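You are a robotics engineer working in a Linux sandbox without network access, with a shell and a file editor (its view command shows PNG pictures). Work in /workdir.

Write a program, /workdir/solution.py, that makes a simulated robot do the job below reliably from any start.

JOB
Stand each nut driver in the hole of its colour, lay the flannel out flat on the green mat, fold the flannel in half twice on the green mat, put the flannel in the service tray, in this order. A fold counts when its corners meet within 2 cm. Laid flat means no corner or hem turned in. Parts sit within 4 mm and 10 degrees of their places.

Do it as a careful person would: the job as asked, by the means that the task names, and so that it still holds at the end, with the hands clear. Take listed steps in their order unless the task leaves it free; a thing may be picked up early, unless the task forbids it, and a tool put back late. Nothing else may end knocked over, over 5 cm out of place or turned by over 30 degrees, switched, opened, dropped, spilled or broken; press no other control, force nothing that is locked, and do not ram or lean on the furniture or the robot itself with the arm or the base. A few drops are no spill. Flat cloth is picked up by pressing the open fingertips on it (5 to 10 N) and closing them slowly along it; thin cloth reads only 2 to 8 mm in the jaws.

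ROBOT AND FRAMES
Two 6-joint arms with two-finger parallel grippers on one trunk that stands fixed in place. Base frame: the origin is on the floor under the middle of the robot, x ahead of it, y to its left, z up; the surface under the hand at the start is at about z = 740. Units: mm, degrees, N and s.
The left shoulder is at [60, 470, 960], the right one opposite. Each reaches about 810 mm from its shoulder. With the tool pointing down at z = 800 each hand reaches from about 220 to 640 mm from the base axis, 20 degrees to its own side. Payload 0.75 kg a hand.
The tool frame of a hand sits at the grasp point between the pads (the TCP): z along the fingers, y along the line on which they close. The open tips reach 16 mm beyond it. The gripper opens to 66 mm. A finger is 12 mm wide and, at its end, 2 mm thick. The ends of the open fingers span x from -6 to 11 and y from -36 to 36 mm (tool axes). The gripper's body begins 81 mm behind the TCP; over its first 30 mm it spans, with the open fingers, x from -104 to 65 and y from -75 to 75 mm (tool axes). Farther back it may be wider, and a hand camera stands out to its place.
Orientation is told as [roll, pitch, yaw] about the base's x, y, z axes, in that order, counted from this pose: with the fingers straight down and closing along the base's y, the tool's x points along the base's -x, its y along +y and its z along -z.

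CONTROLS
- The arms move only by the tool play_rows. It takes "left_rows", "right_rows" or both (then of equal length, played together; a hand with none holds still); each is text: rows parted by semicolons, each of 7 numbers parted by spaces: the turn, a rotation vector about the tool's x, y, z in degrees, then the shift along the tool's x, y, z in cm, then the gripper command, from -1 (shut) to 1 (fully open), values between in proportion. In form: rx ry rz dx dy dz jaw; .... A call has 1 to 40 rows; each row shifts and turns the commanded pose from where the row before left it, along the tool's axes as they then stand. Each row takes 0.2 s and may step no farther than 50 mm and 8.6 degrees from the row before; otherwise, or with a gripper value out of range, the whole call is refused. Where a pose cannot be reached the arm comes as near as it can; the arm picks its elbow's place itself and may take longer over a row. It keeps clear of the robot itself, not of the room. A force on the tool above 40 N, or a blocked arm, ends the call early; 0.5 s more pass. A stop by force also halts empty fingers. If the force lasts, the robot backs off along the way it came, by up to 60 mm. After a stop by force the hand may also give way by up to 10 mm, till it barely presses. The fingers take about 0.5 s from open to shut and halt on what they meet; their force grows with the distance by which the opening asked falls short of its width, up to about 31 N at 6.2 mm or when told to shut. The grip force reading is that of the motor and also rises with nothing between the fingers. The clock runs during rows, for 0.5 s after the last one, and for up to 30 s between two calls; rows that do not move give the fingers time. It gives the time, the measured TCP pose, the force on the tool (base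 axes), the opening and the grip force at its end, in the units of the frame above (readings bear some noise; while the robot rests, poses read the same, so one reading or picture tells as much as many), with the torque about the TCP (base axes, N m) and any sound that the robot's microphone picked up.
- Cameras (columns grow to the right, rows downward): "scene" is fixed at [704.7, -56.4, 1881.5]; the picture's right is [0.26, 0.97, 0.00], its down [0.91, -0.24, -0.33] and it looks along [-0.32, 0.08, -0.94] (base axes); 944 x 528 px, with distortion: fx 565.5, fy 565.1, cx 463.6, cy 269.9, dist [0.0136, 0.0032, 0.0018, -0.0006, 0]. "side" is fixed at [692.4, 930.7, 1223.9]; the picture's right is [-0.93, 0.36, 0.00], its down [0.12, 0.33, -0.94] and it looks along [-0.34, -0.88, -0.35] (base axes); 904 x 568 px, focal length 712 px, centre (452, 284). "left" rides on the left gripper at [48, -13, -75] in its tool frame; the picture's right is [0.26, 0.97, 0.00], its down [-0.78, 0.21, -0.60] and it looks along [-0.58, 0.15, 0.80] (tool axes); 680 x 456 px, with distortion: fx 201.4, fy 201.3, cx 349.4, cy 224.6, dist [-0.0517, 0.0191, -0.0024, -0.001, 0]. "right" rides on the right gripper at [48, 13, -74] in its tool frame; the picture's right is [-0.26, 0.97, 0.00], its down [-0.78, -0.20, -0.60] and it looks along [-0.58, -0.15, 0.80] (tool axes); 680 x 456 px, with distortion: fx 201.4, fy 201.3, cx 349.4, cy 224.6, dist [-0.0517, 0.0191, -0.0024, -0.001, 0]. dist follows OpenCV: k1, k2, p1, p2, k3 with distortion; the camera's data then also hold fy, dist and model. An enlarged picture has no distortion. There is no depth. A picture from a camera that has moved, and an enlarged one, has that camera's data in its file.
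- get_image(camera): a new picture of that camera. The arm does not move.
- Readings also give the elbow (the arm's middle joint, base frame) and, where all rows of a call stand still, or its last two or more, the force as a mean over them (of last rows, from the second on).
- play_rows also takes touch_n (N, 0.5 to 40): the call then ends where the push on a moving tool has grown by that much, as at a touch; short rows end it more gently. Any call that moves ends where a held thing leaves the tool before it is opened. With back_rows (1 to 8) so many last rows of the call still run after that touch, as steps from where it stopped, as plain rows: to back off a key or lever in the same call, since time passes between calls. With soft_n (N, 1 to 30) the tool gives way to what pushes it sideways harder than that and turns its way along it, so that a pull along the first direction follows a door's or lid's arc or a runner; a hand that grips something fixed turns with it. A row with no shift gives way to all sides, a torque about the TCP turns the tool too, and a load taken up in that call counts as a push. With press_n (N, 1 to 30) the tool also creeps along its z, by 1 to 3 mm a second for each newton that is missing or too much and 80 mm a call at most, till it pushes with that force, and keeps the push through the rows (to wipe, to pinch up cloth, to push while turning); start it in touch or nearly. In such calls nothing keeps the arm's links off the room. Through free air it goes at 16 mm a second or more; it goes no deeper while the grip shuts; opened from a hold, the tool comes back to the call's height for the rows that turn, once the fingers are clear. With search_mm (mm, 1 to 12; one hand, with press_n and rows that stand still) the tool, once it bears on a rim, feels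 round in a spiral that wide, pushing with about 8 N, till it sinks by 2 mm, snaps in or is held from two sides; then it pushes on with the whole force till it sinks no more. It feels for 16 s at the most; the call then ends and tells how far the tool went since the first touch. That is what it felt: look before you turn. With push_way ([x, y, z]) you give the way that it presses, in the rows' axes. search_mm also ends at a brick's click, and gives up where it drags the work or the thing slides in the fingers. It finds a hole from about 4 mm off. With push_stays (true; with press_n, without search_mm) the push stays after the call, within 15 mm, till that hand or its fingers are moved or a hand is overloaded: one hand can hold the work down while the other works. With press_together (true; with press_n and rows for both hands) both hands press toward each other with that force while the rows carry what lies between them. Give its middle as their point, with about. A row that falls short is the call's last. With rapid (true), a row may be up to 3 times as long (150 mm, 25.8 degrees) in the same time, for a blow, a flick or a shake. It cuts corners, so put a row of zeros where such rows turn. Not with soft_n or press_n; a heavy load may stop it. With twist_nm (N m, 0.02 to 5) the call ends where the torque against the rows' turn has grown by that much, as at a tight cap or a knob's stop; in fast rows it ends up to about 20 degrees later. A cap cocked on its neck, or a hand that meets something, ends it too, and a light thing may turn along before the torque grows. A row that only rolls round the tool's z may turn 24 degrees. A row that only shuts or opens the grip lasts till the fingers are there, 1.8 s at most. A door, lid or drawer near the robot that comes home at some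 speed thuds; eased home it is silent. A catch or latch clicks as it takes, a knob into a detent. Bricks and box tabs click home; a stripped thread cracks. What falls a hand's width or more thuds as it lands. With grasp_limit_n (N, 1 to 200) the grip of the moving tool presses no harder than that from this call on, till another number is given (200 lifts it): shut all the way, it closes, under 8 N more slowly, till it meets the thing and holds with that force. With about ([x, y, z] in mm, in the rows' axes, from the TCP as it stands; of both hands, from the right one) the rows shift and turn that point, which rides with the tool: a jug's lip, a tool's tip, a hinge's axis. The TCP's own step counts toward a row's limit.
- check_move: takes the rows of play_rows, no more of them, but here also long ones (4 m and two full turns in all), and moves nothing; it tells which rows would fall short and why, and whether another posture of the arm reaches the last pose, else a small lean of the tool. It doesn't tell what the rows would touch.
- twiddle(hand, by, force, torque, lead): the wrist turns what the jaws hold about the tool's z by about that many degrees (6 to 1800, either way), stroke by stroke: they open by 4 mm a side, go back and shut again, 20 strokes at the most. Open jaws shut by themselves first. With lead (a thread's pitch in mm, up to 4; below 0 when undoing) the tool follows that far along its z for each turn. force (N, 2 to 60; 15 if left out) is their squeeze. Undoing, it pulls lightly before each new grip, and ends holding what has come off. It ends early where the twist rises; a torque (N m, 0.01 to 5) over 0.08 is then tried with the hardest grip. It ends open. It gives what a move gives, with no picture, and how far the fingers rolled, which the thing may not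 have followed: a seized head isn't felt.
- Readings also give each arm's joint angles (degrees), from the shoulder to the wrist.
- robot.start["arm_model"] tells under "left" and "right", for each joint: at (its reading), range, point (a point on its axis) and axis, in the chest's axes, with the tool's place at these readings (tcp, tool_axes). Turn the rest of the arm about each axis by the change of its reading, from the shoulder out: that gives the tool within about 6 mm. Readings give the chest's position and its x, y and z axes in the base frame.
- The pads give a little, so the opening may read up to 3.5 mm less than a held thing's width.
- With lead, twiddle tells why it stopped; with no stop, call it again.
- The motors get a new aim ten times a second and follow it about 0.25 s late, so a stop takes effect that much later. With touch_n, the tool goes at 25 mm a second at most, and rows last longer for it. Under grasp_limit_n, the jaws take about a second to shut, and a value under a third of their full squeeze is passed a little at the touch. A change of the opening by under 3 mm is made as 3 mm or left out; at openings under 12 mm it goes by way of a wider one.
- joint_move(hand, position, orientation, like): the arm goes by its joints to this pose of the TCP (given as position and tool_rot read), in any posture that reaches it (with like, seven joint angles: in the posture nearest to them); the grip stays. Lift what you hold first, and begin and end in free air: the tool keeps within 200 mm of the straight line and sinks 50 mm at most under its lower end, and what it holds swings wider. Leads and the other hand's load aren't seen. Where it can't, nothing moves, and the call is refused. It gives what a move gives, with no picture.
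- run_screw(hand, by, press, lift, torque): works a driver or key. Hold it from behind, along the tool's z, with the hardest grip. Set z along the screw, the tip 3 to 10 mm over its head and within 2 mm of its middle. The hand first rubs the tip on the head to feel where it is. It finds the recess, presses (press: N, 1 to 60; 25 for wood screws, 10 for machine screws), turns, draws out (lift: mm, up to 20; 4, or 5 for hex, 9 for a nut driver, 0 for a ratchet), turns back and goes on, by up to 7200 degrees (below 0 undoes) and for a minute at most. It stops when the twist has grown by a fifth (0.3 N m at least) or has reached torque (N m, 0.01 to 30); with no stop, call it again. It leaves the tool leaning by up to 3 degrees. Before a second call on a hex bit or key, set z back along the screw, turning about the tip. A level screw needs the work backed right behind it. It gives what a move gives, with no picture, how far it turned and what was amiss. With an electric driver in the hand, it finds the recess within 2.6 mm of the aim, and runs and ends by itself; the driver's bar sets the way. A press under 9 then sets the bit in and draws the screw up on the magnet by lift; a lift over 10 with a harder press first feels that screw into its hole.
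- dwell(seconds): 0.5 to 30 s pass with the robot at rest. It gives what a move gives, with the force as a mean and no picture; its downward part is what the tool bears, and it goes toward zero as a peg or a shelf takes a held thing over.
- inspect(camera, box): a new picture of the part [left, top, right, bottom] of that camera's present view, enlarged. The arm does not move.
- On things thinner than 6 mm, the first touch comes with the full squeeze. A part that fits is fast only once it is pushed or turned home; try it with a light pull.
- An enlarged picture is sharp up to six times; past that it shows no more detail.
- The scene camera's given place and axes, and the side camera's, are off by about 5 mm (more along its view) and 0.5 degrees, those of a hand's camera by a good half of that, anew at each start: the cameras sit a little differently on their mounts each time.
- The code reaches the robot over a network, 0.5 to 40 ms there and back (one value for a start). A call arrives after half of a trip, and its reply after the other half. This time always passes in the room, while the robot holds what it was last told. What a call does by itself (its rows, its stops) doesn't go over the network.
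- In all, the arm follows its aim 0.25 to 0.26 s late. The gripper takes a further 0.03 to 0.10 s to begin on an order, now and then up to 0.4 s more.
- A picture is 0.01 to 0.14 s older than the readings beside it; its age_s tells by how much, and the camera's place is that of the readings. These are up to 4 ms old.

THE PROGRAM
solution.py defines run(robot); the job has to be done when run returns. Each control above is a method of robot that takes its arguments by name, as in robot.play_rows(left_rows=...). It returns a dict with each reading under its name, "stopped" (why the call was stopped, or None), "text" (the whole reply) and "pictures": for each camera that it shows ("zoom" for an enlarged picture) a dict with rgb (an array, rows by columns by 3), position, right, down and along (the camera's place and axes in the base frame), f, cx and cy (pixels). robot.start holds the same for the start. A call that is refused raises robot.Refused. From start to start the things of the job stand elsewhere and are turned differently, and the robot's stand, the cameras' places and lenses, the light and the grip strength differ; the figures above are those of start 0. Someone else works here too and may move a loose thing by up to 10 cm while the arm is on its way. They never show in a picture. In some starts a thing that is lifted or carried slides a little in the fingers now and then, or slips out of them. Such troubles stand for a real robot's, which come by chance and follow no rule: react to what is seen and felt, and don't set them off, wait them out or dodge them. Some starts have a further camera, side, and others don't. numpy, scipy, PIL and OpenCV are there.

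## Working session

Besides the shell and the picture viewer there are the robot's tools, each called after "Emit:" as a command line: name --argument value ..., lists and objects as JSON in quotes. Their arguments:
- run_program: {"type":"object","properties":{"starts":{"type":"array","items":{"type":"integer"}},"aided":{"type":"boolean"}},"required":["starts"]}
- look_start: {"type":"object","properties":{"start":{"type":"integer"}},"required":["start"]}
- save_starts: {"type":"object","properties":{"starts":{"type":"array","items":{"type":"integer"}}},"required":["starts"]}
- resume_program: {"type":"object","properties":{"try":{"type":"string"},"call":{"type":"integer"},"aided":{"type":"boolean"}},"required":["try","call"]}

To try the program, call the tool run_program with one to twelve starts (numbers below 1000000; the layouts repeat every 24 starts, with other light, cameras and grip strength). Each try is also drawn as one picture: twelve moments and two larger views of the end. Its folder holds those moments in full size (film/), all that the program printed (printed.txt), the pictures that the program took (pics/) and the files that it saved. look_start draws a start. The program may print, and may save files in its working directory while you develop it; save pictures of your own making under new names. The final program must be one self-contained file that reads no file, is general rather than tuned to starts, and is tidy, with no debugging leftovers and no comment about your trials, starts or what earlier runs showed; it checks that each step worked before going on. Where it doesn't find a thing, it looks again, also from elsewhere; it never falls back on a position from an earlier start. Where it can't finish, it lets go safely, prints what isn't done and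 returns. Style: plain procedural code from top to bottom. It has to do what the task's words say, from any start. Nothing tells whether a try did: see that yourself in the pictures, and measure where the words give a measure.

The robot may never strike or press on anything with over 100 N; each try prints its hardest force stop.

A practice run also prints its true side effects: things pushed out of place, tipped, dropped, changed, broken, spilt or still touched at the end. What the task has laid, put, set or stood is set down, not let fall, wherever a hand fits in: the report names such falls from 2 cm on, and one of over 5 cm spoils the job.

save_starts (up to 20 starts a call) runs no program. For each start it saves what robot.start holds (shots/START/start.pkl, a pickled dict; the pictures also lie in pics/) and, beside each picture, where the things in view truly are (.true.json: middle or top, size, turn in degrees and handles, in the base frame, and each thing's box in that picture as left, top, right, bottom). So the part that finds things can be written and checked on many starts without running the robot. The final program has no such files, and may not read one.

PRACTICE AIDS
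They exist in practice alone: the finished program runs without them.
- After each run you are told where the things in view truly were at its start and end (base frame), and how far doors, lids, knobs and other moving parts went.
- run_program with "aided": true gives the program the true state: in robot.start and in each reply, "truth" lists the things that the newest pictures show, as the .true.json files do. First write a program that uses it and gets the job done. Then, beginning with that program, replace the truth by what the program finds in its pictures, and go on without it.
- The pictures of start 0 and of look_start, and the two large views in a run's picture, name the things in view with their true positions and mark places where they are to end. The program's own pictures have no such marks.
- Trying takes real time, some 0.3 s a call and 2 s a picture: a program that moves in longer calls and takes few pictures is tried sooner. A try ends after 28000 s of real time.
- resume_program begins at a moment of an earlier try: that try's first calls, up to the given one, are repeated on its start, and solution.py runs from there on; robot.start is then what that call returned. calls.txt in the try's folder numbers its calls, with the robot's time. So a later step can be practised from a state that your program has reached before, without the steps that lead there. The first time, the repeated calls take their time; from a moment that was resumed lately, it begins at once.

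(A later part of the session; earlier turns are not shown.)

```bash
cd /workdir; cat src/m_stowing.py src/y_dev.py src/z_run.py src/i_hanging_sight.py
```

```text
# ---------------------------------------------------------------- putting the flannel in the tray
# Picked up from the mat, the layers slide on each other. So the flannel is taken by its last fold only
# where that fold juts out and a finger can get under it: at the table's edge, and on the tray's wall.

TABLE_EDGE = -253.0  # in the mat's y
OVERHANG, BITE = 38.0, 26.0


def last_fold(packet, expected):
    """The middle of the last fold, which lies opposite the striped hems, and the heading from those hems to it."""
    corners = four_corners(packet)
    middles = (corners + np.roll(corners, -1, 0)) / 2
    ways, scores = unit(np.roll(middles, 2, 0) - middles), []
    for middle, way in zip(middles, ways):
        band = middle + np.arange(-60, 61, 4)[:, None, None] * across(way) + np.arange(12, 45, 2)[:, None] * way
        scores.append(value_at(packet, packet.stripes, band).max(1).mean() + 0.3 * way @ direction(expected))
    side = np.argmax(scores)
    log("striped", np.array(scores) * 10, "depth", length(middles[side - 2] - middles[side]))  # DEV
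    return middles[side] + (SECOND_FOLD.depth - 4) * ways[side], heading(ways[side])


def take_fold(hand, fold, way, low, level, tilt):
    """Bring one finger up under a fold that juts out along a heading, and shut the other on it."""
    axes = tipped(tool_axes(S.mat[2] + wrap(way + 90 - S.mat[2], 180)), way + 180, tilt)
    toe = lambda opening: TIP + [0, -np.sign(axes[2, 1]) * opening / 2, 0]
    place = lambda inset, height: above_mat(fold - inset * direction(way), height)
    options = [q for q in postures(hand, place(-15, low), axes, toe(FULLY_OPEN), 1) if q[4] > 0]
    if not options:
        raise Trouble("the folded flannel is out of reach")
    travel(hand, options[0], FULLY_OPEN, TABLE_Z + 130)
    settle([hand], 2.0, toe(FULLY_OPEN))
    move(hand, place(BITE, low), axes, toe(FULLY_OPEN), step=10)
    tipsnap([hand], 60)  # DEV
    move(hand, place(BITE, level), axes, toe(FULLY_OPEN), step=7)
    tipsnap([hand], 60)  # DEV
    openings, path = np.r_[np.linspace(FULLY_OPEN, 16, 7), 0, 0, 0], [S.goal[hand]]
    for opening in openings:
        path.append(solve_near(hand, place(BITE, level + 6 - opening / 11), axes, path[-1], toe(opening)))
    follow({hand: path[1:]}, openings)
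    log("HELD fold", width(hand), S.last[hand + "_grasp_force"]); gaps("held", way + 180); tipsnap([hand], 60)  # DEV
    if not holds_cloth(hand):
        set_opening([hand], FULLY_OPEN)
        move(hand, place(-25, level), axes, toe(FULLY_OPEN), step=12)
    return holds_cloth(hand)


def draw_on_to_wall(fold, way):
    """With the right hand, draw the flannel round by its fold, and leave that on the tray's wall."""
    if take_fold("right", fold, way, -30, 0, 62):
        start = to_frame(S.mat, aimed_at("right")[0])
        move("right", above_mat(from_frame(S.mat, start + [0, 25]), 55), tool_axes(yaw_of("right")), step=10)
        for x, y, turn in ((50, 25, 30), (100, 55, 65), (125, 115, 105), (115, 200, 150), (85, 300, 180)):
            glide([{"right": above_mat(from_frame(S.mat, start + [x, y]), 55)}], {"right": way + 90 + turn}, 18)
        ends = from_frame(S.tray, [[x, TRAY_INSIDE[0][1] + OVERHANG - BITE] for x in range(-150, -216, -5)])
        end = next((end for end in ends if distance_from("right", end) < reach_at("right", 62) - 8), ends[-1])
        glide([{"right": above_mat(end - 150 * direction(S.tray[2] + 90), 55)}, {"right": above_mat(end, 62)}], step=18)
        gaps("wall", way); snap()  # DEV
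        leave_edge(["right"])


def draw_into_tray(fold, way):
    """With the left hand, take the fold from the tray's wall, and draw the flannel on to the floor."""
    if take_fold("left", fold, way, 16, 38, 58):
        lane, way = np.mean(TRAY_INSIDE, 0)[0] - 4, S.tray[2] + 90
        for y, height, tilt in ((-70, 52, 45), (30, 50, 35), (65, 28, 30)):
            lead_edge([from_frame(S.tray, [lane, y])], way, height, tilt, hands=["left"])
            gaps("drag", way + 180); snap()  # DEV
        leave_edge(["left"])


def stow_flannel():
    middle, way = S.mat[:2], S.mat[2] + 180
    for _ in range(10):
        packet = look_at_cloth(middle=middle)
        log("PACKET", sides_of(four_corners(packet))); save_state("packet%d" % S.count); snap()  # DEV
        fold, way = last_fold(packet, way)
        log("FOLD AT", to_frame(S.mat, fold), way); gaps("look", way + 180)  # DEV
        if within(S.tray, TRAY_INSIDE, packet.outline, 3).all():
            corner_snaps(packet, way + 180, SECOND_FOLD)  # DEV
            return
        turn, goal = wrap(S.mat[2] - 90 - way), from_frame(S.mat, [max(-110, 320 - S.mat[0]), TABLE_EDGE - OVERHANG])
        if within(S.tray, TRAY_INSIDE, fold, -10):
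            draw_into_tray(fold, way)
        elif abs(turn) > 20:
            slide(packet, [packet.middle], goal + 170 * direction(S.mat[2] + 90) - packet.middle, 1.03 * turn)
            way += turn
        elif abs(to_frame(S.mat, fold)[1] - TABLE_EDGE + OVERHANG) > 7:
            slide(packet, [packet.middle], goal - fold, turn)
        else:
            draw_on_to_wall(fold, way)
            middle, way = from_frame(S.mat, [0, 200]), way + 180
    raise Trouble("the folded flannel could not be brought into the tray")


#DEVFILE
np.set_printoptions(precision=1, suppress=True, linewidth=250)
T0 = time.time(); S.debug = None; S.size = 0
def log(*a):
    with open("log.txt", "a") as f: print(*a, file=f)
def report(hands, n, options, stopped):
    r = S.last
    log("[%4.0f %6.1f] n%d" % (time.time() - T0, r["t"], n), {k: v for k, v in options.items() if k != "push_way"} or "",
        *["| %s %s e%s q%s F%s w%.1f g%.0f" % (h[0], now_at(h)[0], now_at(h)[0] - aimed_at(h)[0], S.reading[h].round().astype(int), np.round(r[h + "_ft_force"]).astype(int), width(h), r[h + "_grasp_force"]) for h in hands], stopped or "")
    if stopped or "press_n" in options and any(length(now_at(h)[0] - aimed_at(h)[0]) > 22 for h in hands): log("      TEXT", " ".join(l for l in r["text"].split("\n") if not l.startswith(("left_", "right_", "chest", "t:")))[:500])
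def save_state(name):
    pickle.dump({k: v for k, v in vars(S).items() if k not in ("robot",)}, open(name + ".pkl", "wb"))
    log("STATE", name, "t", S.last["t"])
def load_state(robot, path):
    S.grip = {}; vars(S).update(pickle.load(open(path, "rb"))); S.robot = robot
def keep(name, obj): pickle.dump(obj, open(name + ".pkl", "wb"))
def show(name, rgb): cv2.imwrite(name + ".jpg", np.clip(rgb, 0, 255).astype(np.uint8)[..., ::-1])


def record(name, camera):
    S.count = getattr(S, "count", 0) + 1
    c = dict(camera); c["rgb"] = cv2.imencode(".jpg", camera["rgb"][..., ::-1], [cv2.IMWRITE_JPEG_QUALITY, 96])[1]
    keep("c%03d_%s" % (S.count, name), dict(camera=c, truth=getattr(S, "truth", None), tray=S.tray, mat=getattr(S, "mat", None), holes=S.holes,
         tool={h: now_at(h, TCP) for h in HANDS}, held=getattr(S, "held", None), t=S.last["t"]))
    log("   pic c%03d_%s" % (S.count, name))




def describe(cloth):
    t = [o for o in (S.truth or []) if o["name"] == "flannel" and "own_corners" in o]
    if t: log("TRUTH", np.array(t[0]["own_corners"]).astype(int).tolist(), {k: v for k, v in t[0].items() if k in ("lies_open", "top_z", "foot_top_z", "folds")})
    if cloth is None: return log("no cloth")
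    log("cloth share %.2f" % cloth.share, [(*c.place.round().astype(int).tolist(), int(c.angle), round(float(c.likeness), 2)) for c in cloth.corners])
    im = cloth.view.copy(); cell = lambda p: tuple(int(round(v)) for v in ((np.asarray(p)[:2] - cloth.origin) / CLOTH_CELL)[::-1])
    for p in cloth.outline[::2]: cv2.circle(im, cell(p), 0, (255, 0, 255), -1)
    for c in cloth.corners:
        cv2.circle(im, cell(c.place), 4, (255, 255, 255), 1)
        if c.likeness > 0.3: cv2.line(im, cell(c.place), cell(c.place + 40 * c.likeness * direction(c.long)), (0, 255, 255), 2)
    for k, p in enumerate(t[0]["own_corners"] if t else []): cv2.putText(im, str(k), tuple(np.add(cell(p), (-4, 4)).tolist()), 0, 0.45, (0, 0, 255), 2)
    show("v%03d" % S.count, im)
def snap(name="side"):
    try: r = S.robot.get_image(camera=name)
    except Exception as e: name = "scene"; r = S.robot.get_image(camera=name)
    show("s%03d_%.0f_%s" % (S.count, S.last["t"], name), r["pictures"][name]["rgb"])
    t = [o for o in (r.get("truth") or []) if o["name"] == "flannel" and "own_corners" in o]
    if t and 0: log("HANG", (max(now_at(h)[0][2] for h in HANDS if S.opening[h] == 0) - np.array(t[0]["own_corners"])[:, 2]).astype(int) if min(S.opening.values()) == 0 else "")
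def true_corners():
    return np.array([o for o in S.truth if o["name"] == "flannel" and "own_corners" in o][0]["own_corners"], float)
def take_over(robot, path):
    load_state(robot, path); note(robot.start); S.goal = dict(S.reading)
    for h in HANDS:
        S.command[h] = read_pose(robot.start, h); S.opening[h] = 0.0 if width(h) < 12 else FULLY_OPEN; S.adrift[h] = True; S.lead[h] = np.zeros(6); anchor(h)
def variant(first):
    import os
    k = max(int(n[:3]) for n in os.listdir('/workdir/runs') if n[:3].isdigit()); log("VARIANT", os.getcwd(), k, k - first)
    return k - first
def tell(tag):
    take_close_up("scene", mat_corners(70)); c = true_corners(); d = c[:, None] - c
    log("TRUTH", tag, c.astype(int).tolist(), "3d %.0f xy %.0f" % (length(d).max(), length(d[..., :2]).max()), [o["top_z"] for o in S.truth if o["name"] == "flannel"])
def zsnap(points):
    r = S.robot.get_image(camera="side")["pictures"]["side"]; p = project(r, points); c = p.mean(0); h = np.abs(p - c).max()
    z = S.robot.inspect(camera="side", box=[int(c[0] - h), int(c[1] - h * .6), int(c[0] + h), int(c[1] + h * .6)])
    show("h%03d_%.0f" % (S.count, S.last["t"]), z["pictures"]["zoom"]["rgb"])
def truth_now():
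    S.truth = S.robot.get_image(camera="scene")["truth"]; return true_corners()
def tipsnap(hands=HANDS, half=45):
    for hand in hands:
        p, a = now_at(hand); cam = take_close_up(hand, p + np.array([[0, -half, -half], [0, half, -half], [0, half, half * .6], [0, -half, half * .6]]) @ a.T); show("h%03d_%s" % (S.count, hand), cam["rgb"])
    c = truth_now(); log("TIPS", *[(c[np.argmin(length(c - now_at(h)[0] + [0, 0, -3]))] - now_at(h)[0]).astype(int) for h in hands], [width(h) for h in hands])
def topsnap(centre, half=115, z=748):
    cam = take_close_up("scene", square_round(centre, half, z)); show("h%03d_top" % S.count, top_view(cam, centre[:2], half, z, 0.4)[0]); log("TOP", S.count, centre, true_corners().astype(int).tolist())
def pairs(tag):
    c = true_corners(); d = c[:, None] - c; o = np.argsort(length(d[0])); p = [(0, o[1]), tuple(o[2:])]
    log("PAIRS", tag, *["3d %.0f xy %.0f" % (length(c[a] - c[b]), length((c[a] - c[b])[:2])) for a, b in p])
def gaps(tag, way, fold=None):
    """true corner offsets against the lowest corner, along `way` (toward the hems) and to the left of it"""
    c = truth_now(); a = direction(way); d = c[:, None] - c; rel = lambda p, q: np.r_[(p - q)[:2] @ a, (p - q)[:2] @ across(a), (p - q)[2]].round().astype(int).tolist()
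    if fold is FIRST_FOLD:
        o = np.argsort(c[:, :2] @ across(a))[::-1]; ps = [sorted(p, key=lambda k: c[k, 2]) for p in (o[:2], o[2:])]
        log("GAPS1", tag, *[rel(c[t], c[b]) for b, t in ps], "3d %.0f" % max(length(c[t] - c[b]) for b, t in ps))
    else:
        b = np.argmin(c[:, 2]); log("GAPS2", tag, *[rel(c[(b + k) % 4], c[b]) for k in (1, 2, 3)], "3d %.0f xy %.0f" % (length(d).max(), length(d[..., :2]).max()))
def corner_snaps(cloth, way, fold):
    for side in (45, -45): topsnap(outermost(cloth, way + side) - 25 * direction(way + side), 60)
# ---------------------------------------------------------------- the job

def clear_away():
    """Put down what is still held, and take the hands out of the way."""
    if min(S.opening.values()) == 0:
        put_down()
    park(HANDS, square_round(np.array([480.0, 0.0]), 300, TABLE_Z))


def run(robot):
    begin(robot)
    steps = [("finding the mat and the holes", survey), ("standing the nut drivers", stand_drivers),
             ("laying the flannel flat and folding it", fold_flannel), ("putting the flannel in the tray", stow_flannel)]
    try:
        while steps:
            steps[0][1]()
            save_state("after%d" % (4 - len(steps))); S.limit = S.last["t"] + 700  # DEV
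            steps.pop(0)
        print("Done.")
    except (Trouble, robot.Refused) as trouble:
        print("Not done: %s (%s)." % ("; ".join(name for name, _ in steps), trouble))
        import traceback; log(traceback.format_exc())  # DEV
        try:
            clear_away()
        except (Trouble, robot.Refused) as trouble:
            print("The hands could not be taken out of the way (%s)." % trouble)


# ---------------------------------------------------------------- seeing the hanging flannel

def upright_view(camera, top, facing):
    """The picture laid on an upright plane under a place: colours and places, indexed by depth and width."""
    depths, widths = np.arange(210.0, 470.0), np.arange(-130.0, 130.0)
    places = top - depths[:, None, None] * UP + widths[:, None] * at_height(direction(facing - 90), 0)
    return cv2.GaussianBlur(sample(camera["rgb"].astype(np.float32), project(camera, places)), (0, 0), 1.5, sigmaY=0.8), places


def level_stripes(view):
    """Each red stripe that runs across a view between yellow cloth, as its row in every column or nan."""
    red, green, blue = np.moveaxis(view, -1, 0)
    hue = (green - blue) / np.maximum(red - blue, 0.3 * red + 3)
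    beside = np.minimum(np.roll(hue, 9, 0), np.roll(hue, -9, 0))
    ridge = (beside - hue) * (beside > 0.5) * (red > blue + 8)
    labels, count = ndimage.label(ridge > 0.16)
    stripes = []
    for label in range(1, count + 1):
        weights = (ridge - 0.15) * (labels == label)
        thickness = (weights > 0).sum(0)
        rows = np.arange(len(view)) @ weights / (weights.sum(0) + 1e-9)
        rows[(thickness < 3) | (thickness > 14)] = np.nan
        if np.isfinite(rows).sum() >= 22:
            stripes.append(rows)
    return stripes


def hem_contrast(view, rows):
    """How sharply the picture changes a hem's width below a stripe, in each column."""
    below = np.nan_to_num(rows)[:, None] + np.arange(8, 42)
    levels = np.log(sample(view, np.stack([np.broadcast_to(np.arange(len(rows))[:, None], below.shape), below], -1)) + 8)
    return np.abs(levels[:, 5:] - levels[:, :-5]).max((1, 2))


def crossing(origins, rays):
    """The points nearest to pairs of sight lines."""
    gap, cosine = origins[1] - origins[0], np.sum(rays[0] * rays[1], -1)
    return origins[0] + rays[0] * ((rays[0] @ gap - cosine * (rays[1] @ gap)) / (1 - cosine ** 2))[:, None]


def hem_spots(cameras, top, facing):
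    """Spots on the stripe of a hem that hangs level before two cameras, one above the other."""
    views, places = zip(*(upright_view(camera, top, facing) for camera in cameras))
    eyes, others, spots = [camera["position"] for camera in cameras], level_stripes(views[1]), []
    for rows in level_stripes(views[0]):
        curves = []
        for other in others:
            shared = np.flatnonzero(np.isfinite(rows + other))
            overlap = len(shared) / np.sum(np.isfinite(rows) | np.isfinite(other))
            if len(shared) >= 22 and overlap > 0.4:
                rays = [unit(places[0][0, shared] - found[shared, None] * UP - eye) for found, eye in zip((rows, other), eyes)]
                curve = ndimage.gaussian_filter1d(crossing(eyes, rays), 2.0, 0, mode="nearest")
                if np.median(length((curve - top)[:, :2])) < 125:
                    curves.append((overlap, shared, curve))
        if curves:
            _, shared, curve = max(curves, key=lambda match: match[0])
            contrast = hem_contrast(views[0], rows)[shared]
            for i in range(10, len(curve) - 10, 3):
                around = slice(max(0, i - 16), i + 17)
                way = unit(curve[around][-3:].mean(0) - curve[around][:3].mean(0))
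                spots.append(SimpleNamespace(place=curve[i], depth=length(curve[i] - top), contrast=np.median(contrast[around]),
                                             slope=abs(np.degrees(np.arcsin(way @ unit(curve[i] - top)))),
                                             slant=wrap(heading(way) - facing + 90), margin=min(i, len(curve) - i)))
    return spots
```

```bash
cd /workdir; cat src/b_cameras.py src/c_landmarks.py src/e_survey.py
```

```text
# ---------------------------------------------------------------- cameras

def project(camera, points):
    d = np.asarray(points, float) - camera["position"]
    depth = np.maximum(d @ camera["along"], 1e-3)
    x, y = d @ camera["right"] / depth, d @ camera["down"] / depth
    k = camera.get("dist")
    if k is not None:
        r2 = np.minimum(x * x + y * y, 9.0)
        gain = 1 + k[0] * r2 + k[1] * r2 ** 2 + k[4] * r2 ** 3
        x, y = (x * gain + 2 * k[2] * x * y + k[3] * (r2 + 2 * x * x),
                y * gain + k[2] * (r2 + 2 * y * y) + 2 * k[3] * x * y)
    return np.stack([camera["cx"] + camera["f"] * x,
                     camera["cy"] + camera.get("fy", camera["f"]) * y], -1)


def sight_lines(camera, pixels):
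    lens = np.array([[camera["f"], 0, camera["cx"]],
                     [0, camera.get("fy", camera["f"]), camera["cy"]], [0, 0, 1]])
    dist = np.zeros(5) if camera.get("dist") is None else np.asarray(camera["dist"], float)
    xy = cv2.undistortPointsIter(np.asarray(pixels, float).reshape(-1, 1, 2), lens, dist,
                                 None, None, (3, 30, 1e-6)).reshape(-1, 2)
    return unit(xy[:, :1] * camera["right"] + xy[:, 1:] * camera["down"] + camera["along"])


def meet_level(origin, rays, z):
    """Where sight lines meet a level plane; those that miss it end far away."""
    return origin + rays * ((origin[2] - z) / np.maximum(-rays[..., 2:], 1e-3))


def in_picture(camera, points, border=2):
    pixels = project(camera, points)
    height, width = camera["rgb"].shape[:2]
    return np.all((pixels > border) & (pixels < np.array([width, height]) - 1 - border), -1)


def sample(image, pixels):
    grid = np.clip(np.asarray(pixels, np.float32), -9, 9999)
    values = cv2.remap(image, grid.reshape(len(grid), -1, 2), None, cv2.INTER_LINEAR)
    return values.reshape(grid.shape[:-1] + image.shape[2:])


def top_view(camera, centre, half, z, cell=1.0):
    """The picture laid on a level plane: colours, places and validity, indexed by x, y."""
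    half = np.broadcast_to(half, 2)
    xs, ys = (centre[i] + np.arange(-half[i], half[i] + cell / 2, cell) for i in (0, 1))
    places = at_height(np.stack(np.meshgrid(xs, ys, indexing="ij"), -1), z)
    image = camera["rgb"].astype(np.float32)
    blur = 0.4 * cell * camera["f"] / length(at_height(centre, z) - camera["position"])
    if blur > 0.5:
        image = cv2.GaussianBlur(image, (0, 0), blur)
    return sample(image, project(camera, places)), places[..., :2], in_picture(camera, places)


def tint(rgb):
    """Red and blue against green, on a log scale: free of the brightness."""
    level = np.log(np.asarray(rgb, np.float32) + 8)
    return np.stack([level[..., 0] - level[..., 1], level[..., 2] - level[..., 1]], -1)


def shifted(camera, rotation, shift):
    moved = dict(camera, position=rotation @ camera["position"] + shift)
    for key in ("right", "down", "along"):
        moved[key] = rotation @ camera[key]
    return moved


def camera_error(name, reading, model, mount):
    """The rigid motion from a camera's given pose to its true one."""
    if name not in HANDS:
        rotation, given = turned(mount[3:]), S.lens[name]["position"]
        return rotation, given + mount[:3] - rotation @ given
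    given, given_axes = tool_pose(name, reading, S.lens[name]["position"], AS_READ)
    place, axes = tool_pose(name, reading, S.lens[name]["position"] + mount[:3], model)
    rotation = axes @ turned(mount[3:]) @ given_axes.T
    return rotation, place - rotation @ given


def corrected(name, picture, reading):
    return shifted(picture, *camera_error(name, reading, S.model.get(name), S.mount[name]))


def camera_at(name, q=None):
    """A camera as it truly stands, with its arm at these joint angles."""
    if name not in HANDS:
        return corrected(name, S.lens[name], None)
    place, axes = tool_pose(name, q, TCP, AS_READ)
    return corrected(name, shifted(S.lens[name], axes, place), q)


def take_picture(name):
    picture = S.robot.get_image(camera=name)["pictures"][name]
    record(name, corrected(name, picture, S.reading.get(name)))  # DEV
    return corrected(name, picture, S.reading.get(name))


def take_close_up(name, points):
    """An enlarged picture that holds these points, as far as the camera sees them."""
    camera = camera_at(name, S.reading.get(name))
    size = np.array(camera["rgb"].shape[1::-1], float)
    pixels = np.clip(project(camera, points), 0, size)
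    low, high = pixels.min(0), pixels.max(0)
    half = np.maximum((high - low) / 2, size / 14)
    middle = np.clip((low + high) / 2, half, size - half)
    box = [int(round(v)) for v in np.r_[middle - half, middle + half]]
    reply = S.robot.inspect(camera=name, box=box)
    S.truth = reply.get("truth")  # DEV
    record(name + "z", corrected(name, reply["pictures"]["zoom"], S.reading.get(name)))  # DEV
    return corrected(name, reply["pictures"]["zoom"], S.reading.get(name))


def square_round(centre, half, z):
    return at_height(centre[:2] + half * np.array([[-1, -1], [1, -1], [1, 1], [-1, 1]]), z)


# ---------------------------------------------------------------- the mat and the holes

COLOURS = ("black", "blue", "green", "yellow", "orange", "red")
MAT_SIDES = np.array([[1.0, 0.0], [0.0, 1.0], [-1.0, 0.0], [0.0, -1.0]])


def is_green(rgb):
    shade = tint(rgb)
    return (shade[..., 0] < -0.12) & (shade[..., 1] < -0.05) & (rgb[..., 1] > 30)


def mat_outline(picture):
    """Pixels where the green of the mat meets the bare table, and the outward way at each."""
    image = picture["rgb"].astype(np.float32)
    green = is_green(cv2.GaussianBlur(image, (0, 0), 1.0)).astype(np.uint8)
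    green = cv2.morphologyEx(green, cv2.MORPH_OPEN, np.ones((7, 7), np.uint8))
    contours = [c[::5, 0] for c in cv2.findContours(green, cv2.RETR_EXTERNAL, cv2.CHAIN_APPROX_NONE)[0]
                if cv2.contourArea(c) > 1200]
    if not contours:
        return np.zeros((0, 2)), np.zeros((0, 2))
    pixels = np.vstack(contours).astype(float)
    slope = np.gradient(cv2.GaussianBlur(green.astype(np.float32), (0, 0), 3.0))
    outward = -unit(sample(np.dstack(slope[::-1]), pixels))
    steps = np.arange(-4.0, 4.1, 0.5)
    for _ in range(2):
        profile = sample(image, pixels[:, None] + steps[:, None] * outward[:, None])
        inner, outer = profile[:, :3].mean(1), profile[:, -3:].mean(1)
        rise = outer[:, 0] - inner[:, 0]
        share = (profile[..., 0] - inner[:, :1]) / np.maximum(rise, 1.0)[:, None]
        pixels = pixels + np.clip(4.25 - 0.5 * share.sum(1), -3, 3)[:, None] * outward
    shade = tint(outer)
    good = (is_green(inner) & (rise > 30) & (outer[:, 1] > inner[:, 1])
            & (shade[:, 0] > -0.05) & (shade[:, 0] < 0.4) & (shade[:, 1] > -0.62))
    return pixels[good], outward[good]


def find_mat(camera):
    """The mat's frame (x, y, yaw), with its short side along the frame's x."""
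    pixels, outward = mat_outline(camera)
    if len(pixels) < 40:
        return None
    places, ways = outline_on_table(camera, pixels, outward)
    near = (length(places) < 1300) & (places[:, 0] > 0)
    places, ways = places[near], ways[near]
    yaw = np.degrees(np.angle(np.sum((ways[:, 0] + 1j * ways[:, 1]) ** 4))) / 4
    best = (0, None)
    for turn in (yaw, wrap(yaw + 90, 180)):
        local, normal = to_frame(np.array([0, 0, turn]), places), to_frame(np.array([0, 0, turn]), ways)
        middle, votes = np.zeros(2), 0
        for i in (0, 1):
            side = np.abs(normal[:, i]) > 0.9
            guesses = local[side, i] - np.sign(normal[side, i]) * MAT_HALF[i]
            if len(guesses) == 0:
                return None
            support = (np.abs(guesses[:, None] - guesses) < 12).sum(1)
            middle[i] = np.median(guesses[np.abs(guesses - guesses[support.argmax()]) < 12])
            votes += support.max()
        if votes > best[0]:
            best = (votes, np.r_[about_z(turn)[:2, :2] @ middle, turn])
    return best[1] if best[0] > 40 else None


def outline_on_table(camera, pixels, outward):
    along = outward[:, ::-1] * [-1, 1]
    places, beside, beyond = (meet_level(camera["position"], sight_lines(camera, p), TABLE_Z)[:, :2]
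                              for p in (pixels, pixels + along, pixels + outward))
    ways = unit(beside - places)[:, ::-1] * [-1, 1]
    return places, ways * np.sign(np.sum(ways * (beyond - places), 1))[:, None]


def mat_sightings(camera, picture):
    """Sight lines of the uncorrected picture to the mat's sides, with the side of each."""
    pixels, outward = mat_outline(picture)
    if len(pixels) < 5:
        return np.zeros((0, 3)), np.zeros(0, int)
    places, ways = outline_on_table(camera, pixels, outward)
    match = to_frame(np.array([0, 0, S.mat[2]]), ways) @ MAT_SIDES.T
    side = match.argmax(1)
    miss = np.sum(to_frame(S.mat, places) * MAT_SIDES[side], 1) - MAT_HALF[side % 2]
    good = (match.max(1) > 0.93) & (np.abs(miss) < 0.3 * length(at_height(places, TABLE_Z) - camera["position"]))
    if S.tray is not None:
        rays = sight_lines(camera, pixels)
        for z in (TABLE_Z + 30, RAIL_Z):
            good &= ~within(S.tray, TRAY_OUTSIDE, meet_level(camera["position"], rays, z), 6)
    return sight_lines(picture, pixels)[good], side[good]


def band_mean(view, inner, outer):
    """Mean colour and its scatter in a ring round each cell of a top view."""
    radius = np.hypot(*np.mgrid[-outer:outer + 1, -outer:outer + 1])
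    kernel = ((radius >= inner) & (radius <= outer)).astype(np.float32)
    kernel /= kernel.sum()
    mean = cv2.filter2D(view, -1, kernel)
    scatter = cv2.filter2D(view * view, -1, kernel) - mean * mean
    return mean, np.sqrt(np.maximum(scatter.sum(-1), 0))


def ring_middle(camera, guess):
    """The middle of a coloured ring from its outer edge, or None where too little is seen."""
    middle = np.array(guess[:2], float)
    spokes = direction(np.arange(0, 360, 7.5)).T
    radii = np.arange(RING_RADIUS - 5, RING_RADIUS + 5.1, 0.5)
    image = camera["rgb"].astype(np.float32)
    for _ in range(3):
        points = at_height(middle + radii[:, None] * spokes[:, None], RAIL_Z)
        profile = sample(image, project(camera, points))
        inner, outer = profile[:, :4].mean(1), profile[:, -4:].mean(1)
        paint, wood = np.median(inner, 0), np.median(outer, 0)
        contrast = length(paint - wood)
        good = ((length(inner - paint) < 0.5 * contrast) & (length(outer - wood) < 0.6 * contrast)
                & in_picture(camera, points).all(1))
        if good.sum() < 22 or contrast < 20:
            return None
        span = inner - outer
        share = np.sum((profile - outer[:, None]) * span[:, None], -1) / (length(span)[:, None] ** 2 + 1)
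        edge = radii[0] - 0.25 + 0.5 * np.clip(share, -0.1, 1.1).sum(1)
        fit = least_squares(lambda x: np.r_[spokes[good] @ x[:2] + x[2] - edge[good], x[2] - RING_RADIUS],
                            [0, 0, RING_RADIUS], loss="soft_l1", f_scale=0.4)
        middle += fit.x[:2]
    return middle if abs(fit.x[2] - RING_RADIUS) < 1.5 and np.median(np.abs(fit.fun)) < 0.7 else None


def find_rings(camera, centre, half):
    """The rings round empty holes near a place: a list of (middle, hue counted from purple, brightness against the wood)."""
    view, places, _ = top_view(camera, centre, np.add(half, 24), RAIL_Z)
    core, _ = band_mean(view, 0, 3)
    paint, mottle = band_mean(view, 9, 13)
    wood, grain = band_mean(view, 19, 22)
    score = np.minimum(length(paint - wood), 2 * length(paint - core)) / (mottle + 0.5 * grain + 10)
    score[(core.max(-1) > 0.85 * paint.max(-1)) | (wood[..., 0] < wood[..., 2])] = 0
    peaks = np.argwhere((score == ndimage.maximum_filter(score, 31)) & (score > 0.6))
    rings = []
    for i, j in sorted(peaks, key=lambda ij: -score[tuple(ij)])[:12]:
        middle = ring_middle(camera, places[i, j])
        if middle is not None:
            hue = cv2.cvtColor(paint[i:i + 1, j:j + 1], cv2.COLOR_RGB2HSV)[0, 0, 0]
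            rings.append((middle, (hue + 60) % 360, paint[i, j].max() / wood[i, j].max()))
    return rings


def in_one_row(places):
    """Which of these places stand in the best row with the holes' pitch."""
    rows = [np.zeros(len(places), bool)]
    for a in places:
        for b in places:
            if 0.8 < length(b - a) / HOLE_PITCH < 2.2:
                local = to_frame(np.r_[a, heading(b - a)], places)
                rows.append((np.abs(local[:, 1]) < 10) & (np.abs(wrap(local[:, 0], HOLE_PITCH)) < 13))
    return max(rows, key=np.sum)


def tray_frame(places):
    """The tray's frame from its row of holes; its x points away from the robot."""
    middle = np.mean(places, 0)
    out = across(np.linalg.svd(places - middle)[2][0])
    return np.r_[middle, heading(out if out @ middle > 0 else -out)]


# ---------------------------------------------------------------- calibration

def fit_model(views):
    """Fit the arms' models, the cameras' mounts, the mat and the holes to all sightings; returns whether they agree."""
    names = list(S.holes)
    arm = np.r_[1.2, 0.6, 0.6, 3.0, 2.0, 3.0, [4.0] * 3, [0.4] * 2, [3.0] * 3, [0.3] * 3]
    spread = np.r_[arm, arm, [6.0] * 3, [0.5] * 3]

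    def unpack(x):
        model = {"left": x[0:11], "right": x[17:28]}
        mount = {"left": x[11:17], "right": x[28:34], "scene": x[34:40]}
        return model, mount, x[40:43], dict(zip(names, x[43:].reshape(-1, 2)))

    def misses(x, scale):
        model, mount, mat, holes = unpack(x)
        normals = MAT_SIDES @ about_z(mat[2])[:2, :2].T
        anchors = at_height(mat[:2] + normals * np.tile(MAT_HALF, 2)[:, None], TABLE_Z)
        runs = at_height(normals[:, ::-1] * [-1, 1], 0)
        out = []
        for view in views:
            rotation, shift = camera_error(view.name, view.reading, model.get(view.name), mount[view.name])
            eye = rotation @ view.picture["position"] + shift
            planes = unit(np.cross(anchors - eye, runs))[view.sides]
            sharpness = 200.0 if view.name in HANDS else 500.0
            out.append(sharpness * np.sum(planes * (view.rays @ rotation.T), 1))
            for colour, ray in view.rings.items():
                out.append(3 * sharpness * (unit(at_height(holes[colour], RAIL_Z) - eye) - rotation @ ray))
        out = np.concatenate(out)
        return np.r_[0.6 * x[:40] / spread, np.sign(out) * scale * np.sqrt(np.log1p((out / scale) ** 2))]

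    x = np.r_[S.model["left"], S.mount["left"], S.model["right"], S.mount["right"], S.mount["scene"],
              S.mat, np.ravel([S.holes[name] for name in names])]
    for scale in (3.0, 1.0):
        fit = least_squares(misses, x, x_scale="jac", max_nfev=25, ftol=1e-4, args=(scale,))
        x = fit.x
    S.model, S.mount, S.mat, S.holes = unpack(x)
    log("fit", np.median(np.abs(fit.fun)), np.abs(x[:40] / spread).max(), np.abs(x[:40] / spread).argmax())  # DEV
    return np.median(np.abs(fit.fun)) < 0.6 and np.abs(x[:40] / spread).max() < 5


def sight_mat(views):
    for view in views:
        view.rays, view.sides = mat_sightings(corrected(view.name, view.picture, view.reading), view.picture)


def sight_holes(views):
    """Find the rings in all views, and name the holes: the darkest is black, the others follow the rainbow."""
    holes = []
    for view in views:
        view.rings = {}
        camera = corrected(view.name, view.picture, view.reading)
        if length(at_height(S.tray, RAIL_Z) - camera["position"]) > 2.5 * camera["f"] and view.name in HANDS:
            continue
        for middle, hue, brightness in find_rings(camera, S.tray, 200):
            seen = SimpleNamespace(view=view, values=np.r_[middle, hue, brightness],
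                                   ray=sight_lines(view.picture, project(camera, at_height(middle, RAIL_Z)))[0])
            same = [hole for hole in holes if length(hole[0].values[:2] - middle) < 24]
            same[0].append(seen) if same else holes.append([seen])
    holes = sorted(holes, key=len, reverse=True)
    usual = np.array([np.median([seen.values for seen in hole], 0) for hole in holes]).reshape(-1, 4)
    kept = np.flatnonzero(in_one_row(usual[:, :2]))[:len(COLOURS)]
    S.holes = {}
    if len(kept) == len(COLOURS):
        usual[kept[usual[kept, 3].argmin()], 2] = 360
        log("shades", usual[kept].tolist() and usual[kept][np.argsort(usual[kept, 1]), 2:].T * [[1], [100]], "scatter", max(length(seen.values[:2] - usual[i, :2]) for i in kept for seen in holes[i]))  # DEV
        for i, colour in zip(kept[np.argsort(-usual[kept, 2])], COLOURS):
            S.holes[colour] = usual[i, :2]
            for seen in holes[i]:
                seen.view.rings[colour] = seen.ray


def calibrate(views):
    """Fit to the mat, and then to the holes as well; returns whether all holes are known and everything agrees."""
    sight_mat(views)
    fit_model(views)
    for _ in range(2):
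        sight_mat(views)
        sight_holes(views)
        agree = fit_model(views)
    return agree and bool(S.holes)
# ---------------------------------------------------------------- getting to know the workplace

# Where a hand looks from: distance, turn of the arm, height, turn of the tool, lean.
MAT_VIEWS = ((330, -14, 900, 45, 0), (500, -8, 960, -50, 20), (420, 4, 890, -65, 0),
             (560, 6, 900, 55, 15), (300, 14, 980, -20, 0), (450, 14, 930, 75, 0))
RAIL_VIEWS = ((-110, -70, 930, 25, 5), (-70, 0, 900, -10, 15), (-110, 70, 930, -35, 5))


def add_view(views, name):
    picture = S.robot.get_image(camera=name)["pictures"][name]
    views.append(SimpleNamespace(name=name, picture=picture, reading=S.reading.get(name), rings={}))


def look_from(views, hand, place, yaw, lean):
    """Take a calibration picture from this place or, if it is too far, from nearer by."""
    home = SHOULDER[hand][:2]
    for share in (1.0, 0.92, 0.84, 0.76):
        xy = np.clip(home + share * (place[:2] - home), [250, -620], [900, 480])
        options = postures(hand, at_height(xy, place[2]), tool_axes(yaw, lean), margin=3)
        if options:
            travel(hand, max(options, key=lambda q: q[4]), floor=880)
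            settle([hand], 8.0)
            add_view(views, hand)
            return


def survey():
    """Find the mat and the holes, and calibrate arms and cameras on them."""
    everywhere = square_round(np.array([480.0, 0.0]), 300, TABLE_Z)
    views = []
    for hand in HANDS:
        anchor(hand)
    park(HANDS, everywhere)
    for _ in range(3):
        camera = take_picture("scene")
        S.mat = find_mat(camera)
        rings = np.array([ring[0] for ring in find_rings(camera, [550, 0], (400, 750))])
        if S.mat is not None and in_one_row(rings).sum() >= 3:
            break
        park(HANDS, everywhere + [-100, 0, 0])
    else:
        raise Trouble("the mat or the tray is not to be seen")
    S.tray = tray_frame(rings[in_one_row(rings)])
    park(HANDS, mat_corners())
    add_view(views, "scene")
    for attempt in range(3):
        for hand in HANDS:
            middle = np.clip(bearing(hand, S.mat), -52, 52)
            for reach, turn, z, yaw, lean in MAT_VIEWS:
                place = SHOULDER[hand][:2] + (reach - 25 * attempt) * direction(middle + turn)
                look_from(views, hand, at_height(place, z + 25 * attempt), middle + turn + yaw, lean)
            for x, y, z, yaw, lean in RAIL_VIEWS if distance_from(hand, S.tray) < 850 else ():
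                place = from_frame(S.tray, [x - 25 * attempt, y])
                look_from(views, hand, at_height(place, z), S.tray[2] + yaw, lean)
            park([hand], everywhere)
        if calibrate(views):
            log("survey", S.mat, S.holes, S.model, S.mount, S.lag)  # DEV
            S.tray = tray_frame(np.array(list(S.holes.values())))
            return
    raise Trouble("the holes were not found, or the cameras could not be calibrated")
```

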